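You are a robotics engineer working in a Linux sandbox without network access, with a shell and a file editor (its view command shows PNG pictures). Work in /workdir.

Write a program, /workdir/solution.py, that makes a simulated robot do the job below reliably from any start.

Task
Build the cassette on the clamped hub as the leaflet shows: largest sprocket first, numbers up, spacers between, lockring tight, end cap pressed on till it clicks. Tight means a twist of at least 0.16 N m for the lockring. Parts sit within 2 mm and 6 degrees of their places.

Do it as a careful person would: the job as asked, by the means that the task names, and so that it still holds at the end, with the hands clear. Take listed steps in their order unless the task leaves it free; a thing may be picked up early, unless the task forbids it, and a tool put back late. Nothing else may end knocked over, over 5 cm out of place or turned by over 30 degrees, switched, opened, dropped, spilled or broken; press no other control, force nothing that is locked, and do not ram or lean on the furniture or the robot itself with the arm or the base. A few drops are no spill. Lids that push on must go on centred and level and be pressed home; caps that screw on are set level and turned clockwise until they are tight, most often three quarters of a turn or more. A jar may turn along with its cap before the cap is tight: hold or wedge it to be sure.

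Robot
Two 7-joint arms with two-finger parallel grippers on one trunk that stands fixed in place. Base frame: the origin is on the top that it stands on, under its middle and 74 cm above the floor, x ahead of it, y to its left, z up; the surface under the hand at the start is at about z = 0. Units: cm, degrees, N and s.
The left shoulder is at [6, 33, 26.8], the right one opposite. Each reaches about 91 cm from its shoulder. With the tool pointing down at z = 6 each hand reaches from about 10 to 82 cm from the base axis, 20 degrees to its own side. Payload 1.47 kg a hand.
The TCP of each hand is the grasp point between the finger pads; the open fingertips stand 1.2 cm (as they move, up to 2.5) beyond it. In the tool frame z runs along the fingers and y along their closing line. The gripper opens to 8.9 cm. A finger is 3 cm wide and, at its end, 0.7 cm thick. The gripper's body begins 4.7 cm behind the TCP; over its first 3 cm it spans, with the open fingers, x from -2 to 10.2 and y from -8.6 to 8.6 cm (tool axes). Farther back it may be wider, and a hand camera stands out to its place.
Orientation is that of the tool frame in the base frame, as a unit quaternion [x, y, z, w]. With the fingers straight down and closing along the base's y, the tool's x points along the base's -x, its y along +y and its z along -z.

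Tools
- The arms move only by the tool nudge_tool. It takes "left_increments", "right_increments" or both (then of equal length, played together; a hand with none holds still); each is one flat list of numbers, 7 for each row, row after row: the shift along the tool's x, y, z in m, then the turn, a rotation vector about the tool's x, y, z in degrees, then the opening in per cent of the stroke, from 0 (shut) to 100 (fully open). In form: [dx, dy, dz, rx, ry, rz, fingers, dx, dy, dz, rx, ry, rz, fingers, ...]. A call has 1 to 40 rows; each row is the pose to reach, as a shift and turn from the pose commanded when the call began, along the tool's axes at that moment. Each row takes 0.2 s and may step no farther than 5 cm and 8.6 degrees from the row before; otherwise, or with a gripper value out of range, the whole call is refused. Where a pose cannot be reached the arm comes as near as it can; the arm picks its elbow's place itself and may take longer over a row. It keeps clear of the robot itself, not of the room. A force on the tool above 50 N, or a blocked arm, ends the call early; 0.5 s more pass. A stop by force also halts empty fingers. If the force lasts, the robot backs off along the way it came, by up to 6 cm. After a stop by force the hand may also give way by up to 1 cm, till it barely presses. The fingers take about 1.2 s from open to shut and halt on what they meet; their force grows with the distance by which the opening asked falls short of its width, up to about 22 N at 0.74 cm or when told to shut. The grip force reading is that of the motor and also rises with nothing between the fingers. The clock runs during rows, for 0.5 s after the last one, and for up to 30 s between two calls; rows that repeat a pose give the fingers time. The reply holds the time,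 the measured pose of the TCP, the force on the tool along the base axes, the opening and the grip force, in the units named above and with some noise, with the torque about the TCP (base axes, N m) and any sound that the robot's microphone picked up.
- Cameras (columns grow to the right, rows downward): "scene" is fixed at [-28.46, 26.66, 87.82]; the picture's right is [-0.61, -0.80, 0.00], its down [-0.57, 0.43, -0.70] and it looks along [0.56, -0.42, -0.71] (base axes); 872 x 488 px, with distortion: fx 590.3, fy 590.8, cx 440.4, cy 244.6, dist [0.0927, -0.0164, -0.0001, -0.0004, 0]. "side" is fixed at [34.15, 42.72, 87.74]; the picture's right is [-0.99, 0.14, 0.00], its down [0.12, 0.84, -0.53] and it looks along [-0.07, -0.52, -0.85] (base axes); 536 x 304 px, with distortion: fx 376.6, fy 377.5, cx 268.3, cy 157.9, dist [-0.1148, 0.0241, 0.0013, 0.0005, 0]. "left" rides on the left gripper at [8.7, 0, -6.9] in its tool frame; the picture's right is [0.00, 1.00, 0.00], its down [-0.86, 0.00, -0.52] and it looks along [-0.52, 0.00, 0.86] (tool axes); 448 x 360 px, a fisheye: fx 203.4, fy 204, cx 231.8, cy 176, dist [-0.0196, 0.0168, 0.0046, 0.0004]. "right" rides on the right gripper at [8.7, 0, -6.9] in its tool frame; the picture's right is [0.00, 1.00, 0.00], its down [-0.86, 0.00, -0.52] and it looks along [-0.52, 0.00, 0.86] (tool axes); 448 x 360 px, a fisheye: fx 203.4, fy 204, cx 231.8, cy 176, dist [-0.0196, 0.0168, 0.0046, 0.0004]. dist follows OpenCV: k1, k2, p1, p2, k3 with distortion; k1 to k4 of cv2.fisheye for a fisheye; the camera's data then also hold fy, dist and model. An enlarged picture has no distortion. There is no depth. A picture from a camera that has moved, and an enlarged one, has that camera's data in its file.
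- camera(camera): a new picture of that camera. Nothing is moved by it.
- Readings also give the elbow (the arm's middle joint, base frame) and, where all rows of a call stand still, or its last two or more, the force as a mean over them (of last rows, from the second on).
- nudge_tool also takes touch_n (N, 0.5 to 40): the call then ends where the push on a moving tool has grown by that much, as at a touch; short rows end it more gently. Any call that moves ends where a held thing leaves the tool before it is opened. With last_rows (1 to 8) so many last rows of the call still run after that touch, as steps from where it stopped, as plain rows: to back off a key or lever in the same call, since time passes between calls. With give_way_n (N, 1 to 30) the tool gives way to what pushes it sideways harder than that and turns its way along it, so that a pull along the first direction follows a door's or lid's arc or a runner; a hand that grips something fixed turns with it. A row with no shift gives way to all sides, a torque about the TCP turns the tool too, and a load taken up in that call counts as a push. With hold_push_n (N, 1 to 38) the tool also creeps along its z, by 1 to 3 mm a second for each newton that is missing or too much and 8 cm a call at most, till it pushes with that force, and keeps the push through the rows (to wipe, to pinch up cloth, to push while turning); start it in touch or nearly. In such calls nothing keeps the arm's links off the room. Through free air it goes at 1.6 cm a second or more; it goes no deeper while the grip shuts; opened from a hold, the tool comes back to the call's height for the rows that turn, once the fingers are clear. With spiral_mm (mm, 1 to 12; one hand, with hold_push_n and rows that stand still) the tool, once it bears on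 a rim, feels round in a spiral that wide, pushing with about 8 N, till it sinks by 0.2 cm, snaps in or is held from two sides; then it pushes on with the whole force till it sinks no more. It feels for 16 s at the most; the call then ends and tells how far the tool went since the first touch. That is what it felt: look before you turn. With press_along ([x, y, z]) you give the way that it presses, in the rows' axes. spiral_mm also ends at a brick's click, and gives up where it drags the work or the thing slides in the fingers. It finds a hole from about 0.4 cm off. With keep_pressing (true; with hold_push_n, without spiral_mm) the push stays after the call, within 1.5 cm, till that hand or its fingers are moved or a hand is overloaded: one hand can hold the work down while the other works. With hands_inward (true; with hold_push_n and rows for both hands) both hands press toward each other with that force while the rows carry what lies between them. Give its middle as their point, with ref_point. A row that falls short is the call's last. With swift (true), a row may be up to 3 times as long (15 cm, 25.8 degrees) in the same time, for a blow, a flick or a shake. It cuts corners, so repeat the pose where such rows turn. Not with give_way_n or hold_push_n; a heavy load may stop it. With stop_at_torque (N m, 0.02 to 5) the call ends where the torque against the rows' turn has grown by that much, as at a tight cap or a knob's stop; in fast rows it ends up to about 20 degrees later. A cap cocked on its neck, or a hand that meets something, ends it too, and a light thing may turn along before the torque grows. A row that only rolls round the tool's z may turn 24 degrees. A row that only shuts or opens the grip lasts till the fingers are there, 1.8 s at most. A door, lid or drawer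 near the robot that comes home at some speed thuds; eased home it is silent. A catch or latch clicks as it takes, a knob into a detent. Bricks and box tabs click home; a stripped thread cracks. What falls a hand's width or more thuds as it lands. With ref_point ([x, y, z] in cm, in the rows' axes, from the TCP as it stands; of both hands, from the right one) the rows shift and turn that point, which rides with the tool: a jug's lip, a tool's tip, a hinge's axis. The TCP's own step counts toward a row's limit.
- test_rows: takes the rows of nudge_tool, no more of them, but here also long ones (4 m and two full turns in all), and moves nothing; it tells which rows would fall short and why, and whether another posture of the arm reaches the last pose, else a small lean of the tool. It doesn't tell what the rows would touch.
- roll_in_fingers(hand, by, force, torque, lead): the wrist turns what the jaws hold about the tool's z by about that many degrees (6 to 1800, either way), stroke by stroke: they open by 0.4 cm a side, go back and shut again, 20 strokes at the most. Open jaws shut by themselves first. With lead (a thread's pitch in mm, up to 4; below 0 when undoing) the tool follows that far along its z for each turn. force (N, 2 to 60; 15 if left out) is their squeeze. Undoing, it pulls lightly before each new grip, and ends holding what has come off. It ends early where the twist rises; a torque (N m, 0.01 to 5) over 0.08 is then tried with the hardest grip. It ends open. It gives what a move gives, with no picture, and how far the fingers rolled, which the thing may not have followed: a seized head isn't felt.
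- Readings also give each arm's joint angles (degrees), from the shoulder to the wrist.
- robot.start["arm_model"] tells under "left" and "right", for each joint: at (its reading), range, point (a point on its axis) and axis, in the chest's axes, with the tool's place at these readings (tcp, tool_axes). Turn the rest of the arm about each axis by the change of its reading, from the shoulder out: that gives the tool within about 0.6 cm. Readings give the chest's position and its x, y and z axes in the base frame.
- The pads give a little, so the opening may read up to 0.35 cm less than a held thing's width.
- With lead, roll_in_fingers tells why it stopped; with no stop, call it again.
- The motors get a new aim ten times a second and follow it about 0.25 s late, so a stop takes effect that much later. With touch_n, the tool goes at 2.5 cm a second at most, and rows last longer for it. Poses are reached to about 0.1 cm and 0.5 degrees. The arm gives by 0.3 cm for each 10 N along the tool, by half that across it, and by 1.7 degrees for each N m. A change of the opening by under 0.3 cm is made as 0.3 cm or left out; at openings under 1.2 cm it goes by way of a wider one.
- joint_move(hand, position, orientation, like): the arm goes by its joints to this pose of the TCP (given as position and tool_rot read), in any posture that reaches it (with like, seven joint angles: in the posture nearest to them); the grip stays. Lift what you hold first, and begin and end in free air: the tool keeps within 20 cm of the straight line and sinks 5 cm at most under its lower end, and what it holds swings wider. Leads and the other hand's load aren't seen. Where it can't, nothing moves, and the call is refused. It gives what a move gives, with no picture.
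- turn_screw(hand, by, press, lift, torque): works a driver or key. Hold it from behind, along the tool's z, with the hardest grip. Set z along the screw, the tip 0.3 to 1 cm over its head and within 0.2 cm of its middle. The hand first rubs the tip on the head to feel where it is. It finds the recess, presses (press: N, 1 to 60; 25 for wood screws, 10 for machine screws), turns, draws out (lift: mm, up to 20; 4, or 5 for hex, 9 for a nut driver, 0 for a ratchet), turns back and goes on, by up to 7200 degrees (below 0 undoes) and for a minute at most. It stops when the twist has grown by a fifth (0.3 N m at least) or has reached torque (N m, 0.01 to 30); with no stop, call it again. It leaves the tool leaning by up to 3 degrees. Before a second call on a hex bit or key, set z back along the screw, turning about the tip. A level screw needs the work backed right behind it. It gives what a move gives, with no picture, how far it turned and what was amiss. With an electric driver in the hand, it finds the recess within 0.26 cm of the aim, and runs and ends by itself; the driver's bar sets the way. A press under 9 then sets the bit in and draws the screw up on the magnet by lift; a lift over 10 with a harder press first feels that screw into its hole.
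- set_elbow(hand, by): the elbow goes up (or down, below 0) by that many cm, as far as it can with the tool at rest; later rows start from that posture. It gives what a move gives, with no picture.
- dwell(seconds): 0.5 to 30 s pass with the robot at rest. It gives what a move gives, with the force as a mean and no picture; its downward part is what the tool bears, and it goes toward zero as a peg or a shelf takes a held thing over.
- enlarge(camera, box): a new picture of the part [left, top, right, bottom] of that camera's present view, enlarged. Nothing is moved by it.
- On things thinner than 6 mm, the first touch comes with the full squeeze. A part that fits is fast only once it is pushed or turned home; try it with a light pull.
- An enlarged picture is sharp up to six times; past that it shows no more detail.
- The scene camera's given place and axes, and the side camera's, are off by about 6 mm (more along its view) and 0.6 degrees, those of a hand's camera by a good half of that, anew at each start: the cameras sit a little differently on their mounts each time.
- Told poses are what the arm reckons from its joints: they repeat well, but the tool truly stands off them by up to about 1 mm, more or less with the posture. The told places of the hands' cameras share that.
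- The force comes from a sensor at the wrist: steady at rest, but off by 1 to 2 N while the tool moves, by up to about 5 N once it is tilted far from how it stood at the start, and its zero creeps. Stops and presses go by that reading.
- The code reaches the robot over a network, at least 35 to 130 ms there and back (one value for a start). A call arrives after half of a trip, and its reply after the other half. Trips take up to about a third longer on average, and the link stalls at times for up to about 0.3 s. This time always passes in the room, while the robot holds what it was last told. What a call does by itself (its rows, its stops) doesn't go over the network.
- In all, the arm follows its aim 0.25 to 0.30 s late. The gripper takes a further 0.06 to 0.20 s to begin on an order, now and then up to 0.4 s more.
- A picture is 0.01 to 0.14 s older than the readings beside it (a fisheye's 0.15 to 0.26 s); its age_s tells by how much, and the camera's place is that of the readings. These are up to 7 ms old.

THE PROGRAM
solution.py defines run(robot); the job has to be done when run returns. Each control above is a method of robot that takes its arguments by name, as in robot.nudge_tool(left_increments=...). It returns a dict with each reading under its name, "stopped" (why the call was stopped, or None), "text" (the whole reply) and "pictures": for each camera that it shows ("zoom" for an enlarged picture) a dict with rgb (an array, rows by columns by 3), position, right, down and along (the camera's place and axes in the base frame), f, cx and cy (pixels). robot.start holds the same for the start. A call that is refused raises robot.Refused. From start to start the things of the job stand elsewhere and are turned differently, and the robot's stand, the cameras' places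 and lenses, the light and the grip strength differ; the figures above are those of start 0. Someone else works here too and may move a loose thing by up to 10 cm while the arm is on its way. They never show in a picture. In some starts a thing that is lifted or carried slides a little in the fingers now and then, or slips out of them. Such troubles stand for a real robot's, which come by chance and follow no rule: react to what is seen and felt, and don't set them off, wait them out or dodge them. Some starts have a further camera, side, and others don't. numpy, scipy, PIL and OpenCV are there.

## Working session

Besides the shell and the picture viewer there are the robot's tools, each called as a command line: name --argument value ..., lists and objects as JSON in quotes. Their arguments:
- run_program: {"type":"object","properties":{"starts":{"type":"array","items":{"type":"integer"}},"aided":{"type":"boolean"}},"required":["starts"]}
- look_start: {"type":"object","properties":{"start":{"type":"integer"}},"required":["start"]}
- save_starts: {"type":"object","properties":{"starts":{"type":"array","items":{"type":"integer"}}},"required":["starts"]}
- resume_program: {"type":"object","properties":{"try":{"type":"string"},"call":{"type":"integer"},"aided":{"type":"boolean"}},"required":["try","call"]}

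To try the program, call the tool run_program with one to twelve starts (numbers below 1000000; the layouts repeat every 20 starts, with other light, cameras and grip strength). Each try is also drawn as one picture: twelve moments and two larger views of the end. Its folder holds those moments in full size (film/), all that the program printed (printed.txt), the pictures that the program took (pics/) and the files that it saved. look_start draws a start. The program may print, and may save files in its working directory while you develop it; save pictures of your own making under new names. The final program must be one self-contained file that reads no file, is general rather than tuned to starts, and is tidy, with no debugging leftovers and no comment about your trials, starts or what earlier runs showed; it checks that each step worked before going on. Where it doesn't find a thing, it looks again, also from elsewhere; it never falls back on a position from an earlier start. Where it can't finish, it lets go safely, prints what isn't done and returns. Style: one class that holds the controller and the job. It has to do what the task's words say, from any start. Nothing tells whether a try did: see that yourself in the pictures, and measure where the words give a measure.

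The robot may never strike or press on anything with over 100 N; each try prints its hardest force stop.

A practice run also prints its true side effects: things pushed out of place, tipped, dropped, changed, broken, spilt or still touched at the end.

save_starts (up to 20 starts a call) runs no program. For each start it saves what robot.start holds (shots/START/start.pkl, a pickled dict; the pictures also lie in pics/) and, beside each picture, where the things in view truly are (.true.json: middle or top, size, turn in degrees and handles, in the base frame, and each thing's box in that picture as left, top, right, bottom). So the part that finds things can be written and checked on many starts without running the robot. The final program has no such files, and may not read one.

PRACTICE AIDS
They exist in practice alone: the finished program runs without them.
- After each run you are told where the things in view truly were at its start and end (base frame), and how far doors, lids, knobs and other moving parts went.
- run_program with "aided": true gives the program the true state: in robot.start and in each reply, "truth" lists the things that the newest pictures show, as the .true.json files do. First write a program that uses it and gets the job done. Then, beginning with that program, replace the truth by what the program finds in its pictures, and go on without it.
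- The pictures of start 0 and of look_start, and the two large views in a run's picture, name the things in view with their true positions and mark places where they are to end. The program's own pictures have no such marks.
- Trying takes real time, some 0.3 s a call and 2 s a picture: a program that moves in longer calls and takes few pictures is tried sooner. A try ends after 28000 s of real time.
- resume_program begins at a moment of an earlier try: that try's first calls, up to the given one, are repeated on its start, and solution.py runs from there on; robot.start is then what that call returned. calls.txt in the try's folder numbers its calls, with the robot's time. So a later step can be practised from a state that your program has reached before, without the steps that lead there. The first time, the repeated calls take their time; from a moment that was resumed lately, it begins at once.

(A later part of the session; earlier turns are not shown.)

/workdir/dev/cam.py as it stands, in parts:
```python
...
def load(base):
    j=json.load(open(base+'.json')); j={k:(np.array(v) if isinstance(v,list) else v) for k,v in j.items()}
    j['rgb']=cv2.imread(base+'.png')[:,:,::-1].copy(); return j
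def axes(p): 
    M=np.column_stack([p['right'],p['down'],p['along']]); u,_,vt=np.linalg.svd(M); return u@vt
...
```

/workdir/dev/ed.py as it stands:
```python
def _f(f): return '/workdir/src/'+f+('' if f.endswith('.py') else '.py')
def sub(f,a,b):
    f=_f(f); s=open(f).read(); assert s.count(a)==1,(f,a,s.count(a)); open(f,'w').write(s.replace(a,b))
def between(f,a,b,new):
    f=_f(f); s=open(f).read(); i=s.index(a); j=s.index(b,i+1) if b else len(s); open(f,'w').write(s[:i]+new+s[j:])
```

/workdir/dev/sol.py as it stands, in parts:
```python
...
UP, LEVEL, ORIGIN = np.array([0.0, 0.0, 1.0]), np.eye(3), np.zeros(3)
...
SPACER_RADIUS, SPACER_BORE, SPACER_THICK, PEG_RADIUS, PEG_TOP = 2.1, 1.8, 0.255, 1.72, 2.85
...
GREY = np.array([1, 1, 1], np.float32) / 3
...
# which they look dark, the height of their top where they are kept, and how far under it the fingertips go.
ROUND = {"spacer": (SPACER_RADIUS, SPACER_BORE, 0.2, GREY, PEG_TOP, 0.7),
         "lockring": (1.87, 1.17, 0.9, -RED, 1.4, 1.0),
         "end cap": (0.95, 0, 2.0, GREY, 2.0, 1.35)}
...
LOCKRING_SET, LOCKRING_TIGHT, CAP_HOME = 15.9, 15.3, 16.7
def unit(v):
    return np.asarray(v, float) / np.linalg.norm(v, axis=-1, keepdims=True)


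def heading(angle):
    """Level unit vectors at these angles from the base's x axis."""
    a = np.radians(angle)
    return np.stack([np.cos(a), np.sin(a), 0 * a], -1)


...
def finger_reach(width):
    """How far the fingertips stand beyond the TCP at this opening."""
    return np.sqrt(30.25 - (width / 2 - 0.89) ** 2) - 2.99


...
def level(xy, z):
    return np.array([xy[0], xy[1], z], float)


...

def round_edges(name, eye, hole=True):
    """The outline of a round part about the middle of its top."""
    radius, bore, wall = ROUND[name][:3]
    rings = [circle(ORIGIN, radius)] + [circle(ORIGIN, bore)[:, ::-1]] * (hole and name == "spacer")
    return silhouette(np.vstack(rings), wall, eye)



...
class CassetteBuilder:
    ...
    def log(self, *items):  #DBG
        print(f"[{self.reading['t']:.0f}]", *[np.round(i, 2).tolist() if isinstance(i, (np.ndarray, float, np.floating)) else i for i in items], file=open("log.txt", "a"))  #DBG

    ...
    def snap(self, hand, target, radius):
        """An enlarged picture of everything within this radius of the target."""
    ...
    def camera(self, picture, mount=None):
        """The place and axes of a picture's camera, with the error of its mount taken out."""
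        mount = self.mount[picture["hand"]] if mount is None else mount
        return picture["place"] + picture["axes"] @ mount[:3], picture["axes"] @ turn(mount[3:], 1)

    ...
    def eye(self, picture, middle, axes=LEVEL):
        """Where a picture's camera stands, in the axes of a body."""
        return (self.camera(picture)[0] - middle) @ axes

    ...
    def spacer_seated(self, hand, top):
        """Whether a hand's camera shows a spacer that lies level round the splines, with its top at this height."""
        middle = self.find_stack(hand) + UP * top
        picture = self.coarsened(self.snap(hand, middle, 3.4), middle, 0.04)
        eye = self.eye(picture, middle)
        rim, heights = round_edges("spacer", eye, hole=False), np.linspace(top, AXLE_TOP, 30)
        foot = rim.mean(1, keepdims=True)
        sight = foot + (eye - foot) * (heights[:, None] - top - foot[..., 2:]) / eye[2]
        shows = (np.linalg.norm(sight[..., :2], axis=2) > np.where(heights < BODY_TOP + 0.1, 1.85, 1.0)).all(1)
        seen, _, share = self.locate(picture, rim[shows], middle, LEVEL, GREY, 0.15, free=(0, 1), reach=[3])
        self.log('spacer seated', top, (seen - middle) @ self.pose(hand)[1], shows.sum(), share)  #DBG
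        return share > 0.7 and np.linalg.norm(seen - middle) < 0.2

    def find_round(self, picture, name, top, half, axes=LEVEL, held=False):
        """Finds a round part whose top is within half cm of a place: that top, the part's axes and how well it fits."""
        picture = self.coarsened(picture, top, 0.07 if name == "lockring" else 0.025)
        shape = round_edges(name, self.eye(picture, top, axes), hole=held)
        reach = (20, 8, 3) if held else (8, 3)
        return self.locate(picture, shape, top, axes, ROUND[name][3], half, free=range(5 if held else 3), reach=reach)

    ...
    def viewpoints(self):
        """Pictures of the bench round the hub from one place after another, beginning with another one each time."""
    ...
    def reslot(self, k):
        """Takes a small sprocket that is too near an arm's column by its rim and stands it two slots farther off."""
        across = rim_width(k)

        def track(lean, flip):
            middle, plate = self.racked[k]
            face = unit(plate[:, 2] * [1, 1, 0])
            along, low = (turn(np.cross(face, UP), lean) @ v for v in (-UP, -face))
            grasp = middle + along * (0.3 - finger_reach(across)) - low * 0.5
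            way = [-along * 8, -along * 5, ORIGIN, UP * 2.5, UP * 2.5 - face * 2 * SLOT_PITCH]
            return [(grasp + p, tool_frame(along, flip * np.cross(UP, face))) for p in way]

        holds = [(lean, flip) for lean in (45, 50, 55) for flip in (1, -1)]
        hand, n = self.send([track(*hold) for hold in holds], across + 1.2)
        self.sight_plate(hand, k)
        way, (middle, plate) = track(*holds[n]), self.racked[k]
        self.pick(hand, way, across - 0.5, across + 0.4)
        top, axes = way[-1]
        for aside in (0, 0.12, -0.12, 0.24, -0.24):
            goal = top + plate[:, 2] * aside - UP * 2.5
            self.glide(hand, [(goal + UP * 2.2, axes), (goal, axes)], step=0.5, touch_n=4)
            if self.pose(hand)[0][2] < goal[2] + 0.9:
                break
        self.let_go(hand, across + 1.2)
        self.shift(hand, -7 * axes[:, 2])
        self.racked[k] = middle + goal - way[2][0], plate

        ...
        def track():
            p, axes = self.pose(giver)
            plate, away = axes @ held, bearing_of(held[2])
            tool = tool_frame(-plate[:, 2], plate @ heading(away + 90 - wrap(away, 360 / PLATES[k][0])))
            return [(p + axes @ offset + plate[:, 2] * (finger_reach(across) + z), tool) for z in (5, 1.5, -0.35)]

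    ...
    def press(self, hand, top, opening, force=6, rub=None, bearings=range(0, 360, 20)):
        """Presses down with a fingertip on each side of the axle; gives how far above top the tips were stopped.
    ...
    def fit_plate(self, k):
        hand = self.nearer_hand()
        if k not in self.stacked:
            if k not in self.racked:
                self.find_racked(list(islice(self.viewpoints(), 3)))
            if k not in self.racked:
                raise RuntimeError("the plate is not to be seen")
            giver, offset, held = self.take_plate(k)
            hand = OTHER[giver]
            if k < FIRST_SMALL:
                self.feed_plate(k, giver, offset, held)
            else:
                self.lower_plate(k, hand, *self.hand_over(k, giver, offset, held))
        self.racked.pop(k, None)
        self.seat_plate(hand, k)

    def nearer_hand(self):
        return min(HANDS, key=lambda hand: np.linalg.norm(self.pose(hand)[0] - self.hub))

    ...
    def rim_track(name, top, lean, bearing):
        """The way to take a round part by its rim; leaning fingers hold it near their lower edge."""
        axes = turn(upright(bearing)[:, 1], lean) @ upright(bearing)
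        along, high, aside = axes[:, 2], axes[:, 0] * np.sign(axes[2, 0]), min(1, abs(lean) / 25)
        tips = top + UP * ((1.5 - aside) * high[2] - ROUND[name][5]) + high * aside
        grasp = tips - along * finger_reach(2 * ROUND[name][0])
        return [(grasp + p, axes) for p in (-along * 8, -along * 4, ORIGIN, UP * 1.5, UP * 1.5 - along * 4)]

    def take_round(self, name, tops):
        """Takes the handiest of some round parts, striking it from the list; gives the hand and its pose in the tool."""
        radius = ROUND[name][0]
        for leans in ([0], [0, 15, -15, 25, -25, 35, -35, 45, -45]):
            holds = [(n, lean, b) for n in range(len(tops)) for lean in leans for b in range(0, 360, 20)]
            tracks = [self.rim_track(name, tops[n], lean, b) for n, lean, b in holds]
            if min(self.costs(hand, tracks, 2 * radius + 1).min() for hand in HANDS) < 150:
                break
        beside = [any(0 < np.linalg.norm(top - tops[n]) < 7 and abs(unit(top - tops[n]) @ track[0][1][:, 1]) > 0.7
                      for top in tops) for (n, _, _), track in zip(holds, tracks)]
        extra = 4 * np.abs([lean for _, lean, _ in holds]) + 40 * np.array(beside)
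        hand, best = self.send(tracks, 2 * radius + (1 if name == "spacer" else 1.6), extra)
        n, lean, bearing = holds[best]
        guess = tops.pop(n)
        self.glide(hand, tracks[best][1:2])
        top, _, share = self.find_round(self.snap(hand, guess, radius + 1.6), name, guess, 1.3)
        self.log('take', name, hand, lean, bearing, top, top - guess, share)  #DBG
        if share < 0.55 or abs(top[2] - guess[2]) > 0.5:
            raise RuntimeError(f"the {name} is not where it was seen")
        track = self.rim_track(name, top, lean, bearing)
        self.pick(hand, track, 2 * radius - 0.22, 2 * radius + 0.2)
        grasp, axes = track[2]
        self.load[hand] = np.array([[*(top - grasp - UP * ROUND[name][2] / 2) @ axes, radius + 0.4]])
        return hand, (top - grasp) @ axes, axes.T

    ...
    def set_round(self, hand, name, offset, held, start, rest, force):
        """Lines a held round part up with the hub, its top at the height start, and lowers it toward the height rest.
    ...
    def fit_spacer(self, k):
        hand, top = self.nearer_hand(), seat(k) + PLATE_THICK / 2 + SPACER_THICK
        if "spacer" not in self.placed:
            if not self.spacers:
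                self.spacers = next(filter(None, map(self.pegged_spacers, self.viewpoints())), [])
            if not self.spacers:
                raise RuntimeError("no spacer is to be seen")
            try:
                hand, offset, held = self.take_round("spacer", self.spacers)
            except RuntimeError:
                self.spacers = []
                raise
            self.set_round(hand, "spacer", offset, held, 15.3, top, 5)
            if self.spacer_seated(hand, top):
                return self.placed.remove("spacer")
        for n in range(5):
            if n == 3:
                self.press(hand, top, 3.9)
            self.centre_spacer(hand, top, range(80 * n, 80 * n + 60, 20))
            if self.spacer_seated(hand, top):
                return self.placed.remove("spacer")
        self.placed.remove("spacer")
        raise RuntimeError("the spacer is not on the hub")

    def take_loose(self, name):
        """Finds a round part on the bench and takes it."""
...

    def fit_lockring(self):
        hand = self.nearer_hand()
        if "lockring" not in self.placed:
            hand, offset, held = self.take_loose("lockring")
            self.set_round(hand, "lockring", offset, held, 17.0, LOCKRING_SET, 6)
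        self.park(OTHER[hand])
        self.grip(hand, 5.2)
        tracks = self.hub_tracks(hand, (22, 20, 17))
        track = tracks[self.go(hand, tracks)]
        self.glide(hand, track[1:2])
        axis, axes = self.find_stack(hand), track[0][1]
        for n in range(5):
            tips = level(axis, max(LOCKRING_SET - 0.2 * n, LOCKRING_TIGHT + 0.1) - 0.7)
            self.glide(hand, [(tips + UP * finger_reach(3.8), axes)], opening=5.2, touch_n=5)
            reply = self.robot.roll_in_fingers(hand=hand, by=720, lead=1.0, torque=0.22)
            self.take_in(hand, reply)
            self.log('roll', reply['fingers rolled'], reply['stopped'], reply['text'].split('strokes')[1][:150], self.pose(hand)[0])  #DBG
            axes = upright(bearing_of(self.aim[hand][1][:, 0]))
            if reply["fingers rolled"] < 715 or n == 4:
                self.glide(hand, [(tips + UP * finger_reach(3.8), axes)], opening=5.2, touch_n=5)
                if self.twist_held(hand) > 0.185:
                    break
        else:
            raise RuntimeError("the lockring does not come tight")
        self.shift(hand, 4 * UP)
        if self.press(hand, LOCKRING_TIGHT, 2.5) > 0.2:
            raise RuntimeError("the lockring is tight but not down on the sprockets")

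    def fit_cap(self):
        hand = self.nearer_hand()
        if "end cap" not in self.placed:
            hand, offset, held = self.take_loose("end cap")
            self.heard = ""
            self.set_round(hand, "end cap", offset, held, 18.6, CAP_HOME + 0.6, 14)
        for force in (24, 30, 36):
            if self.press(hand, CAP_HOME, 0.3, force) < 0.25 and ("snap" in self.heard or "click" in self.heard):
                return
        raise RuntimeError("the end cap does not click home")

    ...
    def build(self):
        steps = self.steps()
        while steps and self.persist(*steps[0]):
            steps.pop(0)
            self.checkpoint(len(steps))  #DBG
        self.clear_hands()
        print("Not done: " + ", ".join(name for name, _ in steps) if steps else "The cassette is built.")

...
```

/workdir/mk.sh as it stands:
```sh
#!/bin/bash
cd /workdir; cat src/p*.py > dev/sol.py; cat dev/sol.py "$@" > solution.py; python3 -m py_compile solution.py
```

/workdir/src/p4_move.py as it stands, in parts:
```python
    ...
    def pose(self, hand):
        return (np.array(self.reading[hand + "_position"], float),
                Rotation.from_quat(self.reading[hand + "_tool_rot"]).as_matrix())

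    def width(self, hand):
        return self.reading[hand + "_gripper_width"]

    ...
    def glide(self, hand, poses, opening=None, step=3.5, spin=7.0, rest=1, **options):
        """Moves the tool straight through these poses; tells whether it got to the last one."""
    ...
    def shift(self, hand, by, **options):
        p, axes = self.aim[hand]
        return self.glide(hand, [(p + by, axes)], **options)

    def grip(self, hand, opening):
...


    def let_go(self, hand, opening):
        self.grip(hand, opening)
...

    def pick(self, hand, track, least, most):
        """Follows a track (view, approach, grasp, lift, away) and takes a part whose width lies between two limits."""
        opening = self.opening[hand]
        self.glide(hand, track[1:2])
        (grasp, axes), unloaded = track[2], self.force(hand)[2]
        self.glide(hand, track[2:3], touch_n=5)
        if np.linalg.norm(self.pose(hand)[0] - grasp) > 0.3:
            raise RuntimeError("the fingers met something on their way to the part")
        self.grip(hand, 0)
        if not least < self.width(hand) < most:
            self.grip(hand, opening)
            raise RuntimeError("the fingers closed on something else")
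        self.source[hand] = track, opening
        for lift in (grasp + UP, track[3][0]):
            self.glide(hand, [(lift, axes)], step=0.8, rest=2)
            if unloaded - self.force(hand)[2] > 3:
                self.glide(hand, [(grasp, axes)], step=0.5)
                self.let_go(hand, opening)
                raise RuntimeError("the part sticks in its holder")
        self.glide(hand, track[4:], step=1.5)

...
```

```bash
cd /workdir; cat runs/041_start200/log.txt | cut -c1-200 | head -60
```

```text
[186] send {'left': 9999, 'right': 9999}
[186] glide left [25.55, 46.69, 44.29] err [-0.03, 0.02, -0.0] w 2.01 F [0.1, 0.2, 0.0]  []
[188] glide right [25.55, -46.69, 44.29] err [-0.01, -0.01, 0.02] w 2.01 F [-0.2, -0.1, 0.3]  []
[190] send {'left': 9999, 'right': 48}
[190] glide right [25.55, -46.69, 44.29] err [-0.01, -0.01, 0.02] w 6.33 F [-0.2, -0.3, 0.3]  []
[192] jm right [20.41, -20.67, 20.34] [60.89, 16.56, -59.86, 136.21, 31.05, 119.22, 119.86] dq 1.66 None
[194] jm right [22.96, -33.93, 10.05] [87.0, 62.66, -89.61, 142.23, 34.97, 102.07, 131.99] dq 0.29 None
[196] glide right [22.96, -33.93, 10.05] err [-0.03, -0.03, 0.0] w 6.33 F [-0.6, 0.4, 0.2]  []
[197] standing 9 [15.82, -33.85, 3.31] [0.15, 0.03, 0.04] [-0.04, -0.09, -2.23] [2.21, -3.23, 0.06] 0.69
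[197] glide right [20.82, -33.88, 8.16] err [-0.05, -0.03, 0.03] w 6.33 F [-0.5, 0.4, 0.3]  []
[198] glide right [16.99, -33.86, 4.94] err [-0.05, -0.0, -0.0] w 6.33 F [-0.5, 0.2, 0.1]  []
[201] glide right [16.99, -33.86, 4.94] err [-0.04, -0.0, 0.01] w 5.28 F [-0.5, 0.2, 0.5]  []
[203] glide right [16.99, -33.86, 5.94] err [-0.05, -0.0, -0.02] w 5.28 F [-0.6, 0.3, 0.0]  []
[205] glide right [16.99, -33.86, 7.44] err [-0.02, 0.02, -0.01] w 5.28 F [-0.6, 0.1, 0.1]  []
[206] glide right [26.65, -33.91, 7.44] err [-0.03, 0.0, 0.04] w 5.28 F [-0.5, 0.2, 0.0]  []
[208] glide right [26.65, -33.91, 4.94] err [-0.01, 0.02, 1.63] w 5.28 F [-0.4, 0.5, 1.2] stopped in row 4 (right hand): the force on the tool changed by as muc []
[210] glide right [26.53, -33.91, 4.94] err [0.01, -0.03, 0.02] w 5.28 F [-0.6, 0.2, 1.0]  []
[212] glide right [26.53, -33.91, 4.94] err [-0.0, -0.04, 0.02] w 6.39 F [-0.6, 0.1, 0.3]  []
[213] glide right [31.89, -33.95, 9.44] err [-0.0, -0.05, 0.01] w 6.39 F [-0.8, 0.2, 0.1]  []
[215] send {'left': 20, 'right': 87}
[215] jm right [25.12, -30.86, 25.24] [27.17, 0.62, -57.75, 134.7, 27.33, 119.36, 132.77] dq 4.25 None
[217] jm right [25.55, -46.69, 44.29] [-35.0, -40.0, 0.0, 115.0, 0.0, 105.0, 120.0] dq 0.9 None
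[219] glide left [25.55, 46.69, 44.29] err [-0.04, 0.02, -0.0] w 2.01 F [0.0, 0.2, -0.2]  []
[220] jm left [39.65, 23.82, 42.34] [-1.34, -20.71, 19.67, 104.46, -6.72, 98.04, -23.25] dq 0.27 None
[222] jm left [31.37, -32.27, 12.78] [49.52, 48.33, 28.61, 70.54, -20.59, 56.83, -12.48] dq 0.91 None
[225] glide left [31.37, -32.27, 12.78] err [0.01, 0.03, -0.03] w 2.01 F [0.3, 0.2, -0.1]  []
[226] hold 9 left (10, 1)
[226] standing 9 [25.43, -33.85, 3.2] [0.06, 0.06, -0.11] [-0.0, -0.47, -0.15] [0.18, -1.33, 0.09] 0.7
[226] glide left [25.43, -32.7, 9.71] err [-0.07, 0.04, 0.06] w 2.01 F [-0.1, 0.5, 0.5]  []
[228] glide left [25.43, -33.32, 6.19] err [-0.01, -0.0, -0.0] w 2.01 F [-0.1, -0.1, 0.2]  []
[230] glide left [25.43, -33.32, 6.19] err [-0.03, -0.0, -0.0] w 0.15 F [-0.7, 0.0, 0.1]  []
[232] glide left [25.43, -33.32, 7.19] err [-0.02, 0.01, -0.01] w 0.15 F [0.3, 0.3, 0.1]  []
[233] glide left [25.43, -33.32, 8.69] err [-0.01, -0.01, -0.03] w 0.15 F [0.1, 0.5, -0.3]  []
[234] glide left [25.43, -32.36, 14.11] err [-0.11, 0.03, 0.06] w 0.15 F [0.3, 0.4, 0.1]  []
[236] jm left [35.46, -18.26, 25.96] [39.36, 23.87, 4.38, 91.21, 49.61, 76.89, -37.18] dq 0.82 None
[238] jm left [27.38, -6.37, 22.26] [30.21, 7.15, -1.29, 139.76, 86.46, 86.53, -56.85] dq 0.71 None
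[240] glide left [27.38, -6.37, 22.26] err [-0.01, 0.01, 0.01] w 0.15 F [0.0, -0.2, -0.1]  []
```

```bash
cd /workdir/dev && python3 - <<'P'
from ed import *
sub('p0b_parts','''ROUND = {"spacer": (SPACER_RADIUS, SPACER_BORE, 0.2, GREY, PEG_TOP, 0.7),
''','''ROUND = {"pegged spacer": (SPACER_RADIUS, SPACER_BORE, 0.2, GREY, PEG_TOP, 0.7),
         "spacer": (SPACER_RADIUS, SPACER_BORE, 0.2, GREY, SPACER_THICK, 0.5),
''')
sub('p1b_shapes','def round_edges(name, eye, hole=True):','def round_edges(name, eye):')
sub('p1b_shapes','* (hole and name == "spacer")','* (name == "spacer")')
sub('p7_find','round_edges("spacer", eye, hole=False)','round_edges("pegged spacer", eye)')
sub('p7_find','round_edges(name, self.eye(picture, top, axes), hole=held)','round_edges(name, self.eye(picture, top, axes))')
sub('p4_move','self.pose(hand)[0] - grasp) > 0.3','self.pose(hand)[0] - grasp) > 0.4')
sub('pa_ring','(1 if name == "spacer" else 1.6)','(1 if "spacer" in name else 1.6)')
between('pa_ring','''        top, _, share = self.find_round(self.snap(hand, guess, radius + 1.6)''','''        track = self.rim_track(name, top, lean, bearing)''','''        picture = self.snap(hand, guess, radius + 2)
        for rise in (0, 1, 2, -1.3, -2.6):
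            top, _, share = self.find_round(picture, name, guess + rise * UP, 1.3 + 0.3 * abs(rise))
            self.log('take', name, hand, lean, bearing, top, top - guess, share)  #DBG
            if share > 0.55 and abs(top[2] - guess[2] - rise) < 0.6 and top[2] > ROUND[name][2] - 0.4:
                break
        else:
            raise RuntimeError(f"the {name} is not where it was seen")
''')
sub('pa_ring','''        grasp, axes = track[2]
        self.load[hand] = np.array([[*(top''','''        grasp, axes = self.source[hand][0][2]
        self.load[hand] = np.array([[*(top''')
sub('p4_move','''        self.grip(hand, 0)
        if not least''','''        self.grip(hand, 0)
        if not least''')
between('pa_ring','''            if not self.spacers:
                self.spacers = next(''','''            self.set_round(hand, "spacer"''','''            views = map(self.pegged_spacers, islice(self.viewpoints(), 3))
            known, self.spacers = self.spacers or next(filter(None, views), []), []
            hand, offset, held = self.take_round("pegged spacer", known) if known else self.take_loose("spacer")
            self.spacers = known
''')
sub('pa_ring','grasp, axes = self.source[hand][0][2]','grasp, axes = track[2]')
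sub('pa_ring','''            tips = level(axis, max(LOCKRING_SET - 0.2 * n, LOCKRING_TIGHT + 0.1) - 0.7)
            self.glide(hand, [(tips + UP * finger_reach(3.8), axes)], opening=5.2, touch_n=5)
''','''            tips = level(axis, max(LOCKRING_SET - 0.2 * n, LOCKRING_TIGHT + 0.1) - 0.7)
            self.glide(hand, [(tips + UP * finger_reach(3.8), axes)], opening=5.2, touch_n=5)
            if n == 0 and not just_set and not self.lockring_there(hand):
                self.placed.remove("lockring")
                raise RuntimeError("the lockring is not on the hub")
''')
sub('pa_ring','''        hand = self.nearer_hand()
        if "lockring" not in self.placed:
''','''        hand, just_set = self.nearer_hand(), "lockring" not in self.placed
        if just_set:
''')
sub('pa_ring','''    def fit_lockring(self):''','''    def lockring_there(self, hand):
        """Whether jaws that stand open round the lockring's place meet it when they close."""
        self.grip(hand, 2.8)
        there = self.width(hand) > 3.3
        self.grip(hand, 5.2)
        return there

    def fit_lockring(self):''')
sub('pa_ring','''            if self.press(hand, CAP_HOME, 0.3, force) < 0.25 and ("snap" in self.heard or "click" in self.heard):
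                return
''','''            height = self.press(hand, CAP_HOME, 0.3, force)
            if height < 0.25 and ("snap" in self.heard or "click" in self.heard):
                return
            if height < -0.3:
                self.placed.remove("end cap")
                raise RuntimeError("the end cap is not on the axle")
''')
sub('p9_plate','for aside in (0, 0.12, -0.12, 0.24, -0.24):','for aside in sorted(np.linspace(-0.28, 0.28, 9), key=abs):')
sub('p9_plate','''                break
        self.let_go(hand, across + 1.2)''','''                break
        else:
            raise RuntimeError("the sprocket does not go into the other slot")
        self.let_go(hand, across + 1.2)''')
P
cd /workdir; grep -h "press 16.7" runs/036*/log.txt; cat > dev/x43.py <<'P'
class Stress(CassetteBuilder):
    bias=None
    def miss(self): return ORIGIN if self.bias is None else self.bias
    def thread(self,hand,offset,place,axes,limit,force=6):
        if self.bias is None: return super().thread(hand,offset,place,axes,limit,force)
        self.glide(hand,[(level(place,15.0)-axes@offset,axes)],step=.2,touch_n=4); self.bias=None; return True
    def spacer_seated(self,hand,top):
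        r=super().spacer_seated(hand,top)
        T=self.robot.camera(camera=hand).get('truth',[])
        S=[t for t in T if 'spacer' in t['name'] and np.linalg.norm(np.array(t['centre'][:2])-self.hub[:2])<4]
        if S:
            t=max(S,key=lambda t:t['centre'][2]); self.log('VERDICT',bool(r),'dz',t['centre'][2]+.13-top,'tilt',t['tilt'],'n',len(S))
        return r
    def fit_spacer(self,k):
        if k in self.plan:
            self.plan.remove(k); self.bias=heading(self.dice.uniform(0,360))*self.dice.choice([.1,.15,.25,.4]); self.log('BIAS',k,self.bias)
        super().fit_spacer(k)
    def round_in_hand(self,hand,name,offset,held):
        return super().round_in_hand(hand,name,offset,held)
    def take_round(self,name,tops):
        r=super().take_round(name,tops)
        if self.drop and name=='pegged spacer' and len(self.stacked)==self.drop:
            self.drop=0; hand=r[0]; self.spacers=tops
            d=unit((self.aim[hand][0]-self.hub)*[1,1,0]); self.shift(hand,heading(self.dice.uniform(90,270))*self.dice.uniform(0,7)+UP*2)
            self.let_go(hand,5.2); self.log('DROPPED',self.pose(hand)[0]); self.keep=list(tops); raise RuntimeError('dropped')
        return r
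def run(robot):
    c=Stress(robot); c.dice=np.random.default_rng(int(abs(robot.start['left_position'][0]*1000+robot.start['right_position'][1]*77)))
    c.plan=[int(c.dice.integers(1,4)),int(c.dice.integers(4,7)),7,8]; c.drop=int(c.dice.choice([0,6,7]))
    ck=c.checkpoint; c.build()
P
./mk.sh dev/xh.py dev/x43.py; sed -n '/def pick/,/def thread/p' src/p4_move.py
```

```text
[1910] press 16.7 -0.01 None
[1166] press 16.7 0.11 None
[1359] press 16.7 0.04 None
[1220] press 16.7 -0.04 None
[1260] press 16.7 -0.01 None
    def pick(self, hand, track, least, most):
        """Follows a track (view, approach, grasp, lift, away) and takes a part whose width lies between two limits."""
        opening = self.opening[hand]
        self.glide(hand, track[1:2])
        (grasp, axes), unloaded = track[2], self.force(hand)[2]
        self.glide(hand, track[2:3], touch_n=5)
        if np.linalg.norm(self.pose(hand)[0] - grasp) > 0.4:
            raise RuntimeError("the fingers met something on their way to the part")
        self.grip(hand, 0)
        if not least < self.width(hand) < most:
            self.grip(hand, opening)
            raise RuntimeError("the fingers closed on something else")
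        self.source[hand] = track, opening
        for lift in (grasp + UP, track[3][0]):
            self.glide(hand, [(lift, axes)], step=0.8, rest=2)
            if unloaded - self.force(hand)[2] > 3:
                self.glide(hand, [(grasp, axes)], step=0.5)
                self.let_go(hand, opening)
                raise RuntimeError("the part sticks in its holder")
        self.glide(hand, track[4:], step=1.5)

    def thread(self, hand, offset, place, axes, limit, force=6):
```

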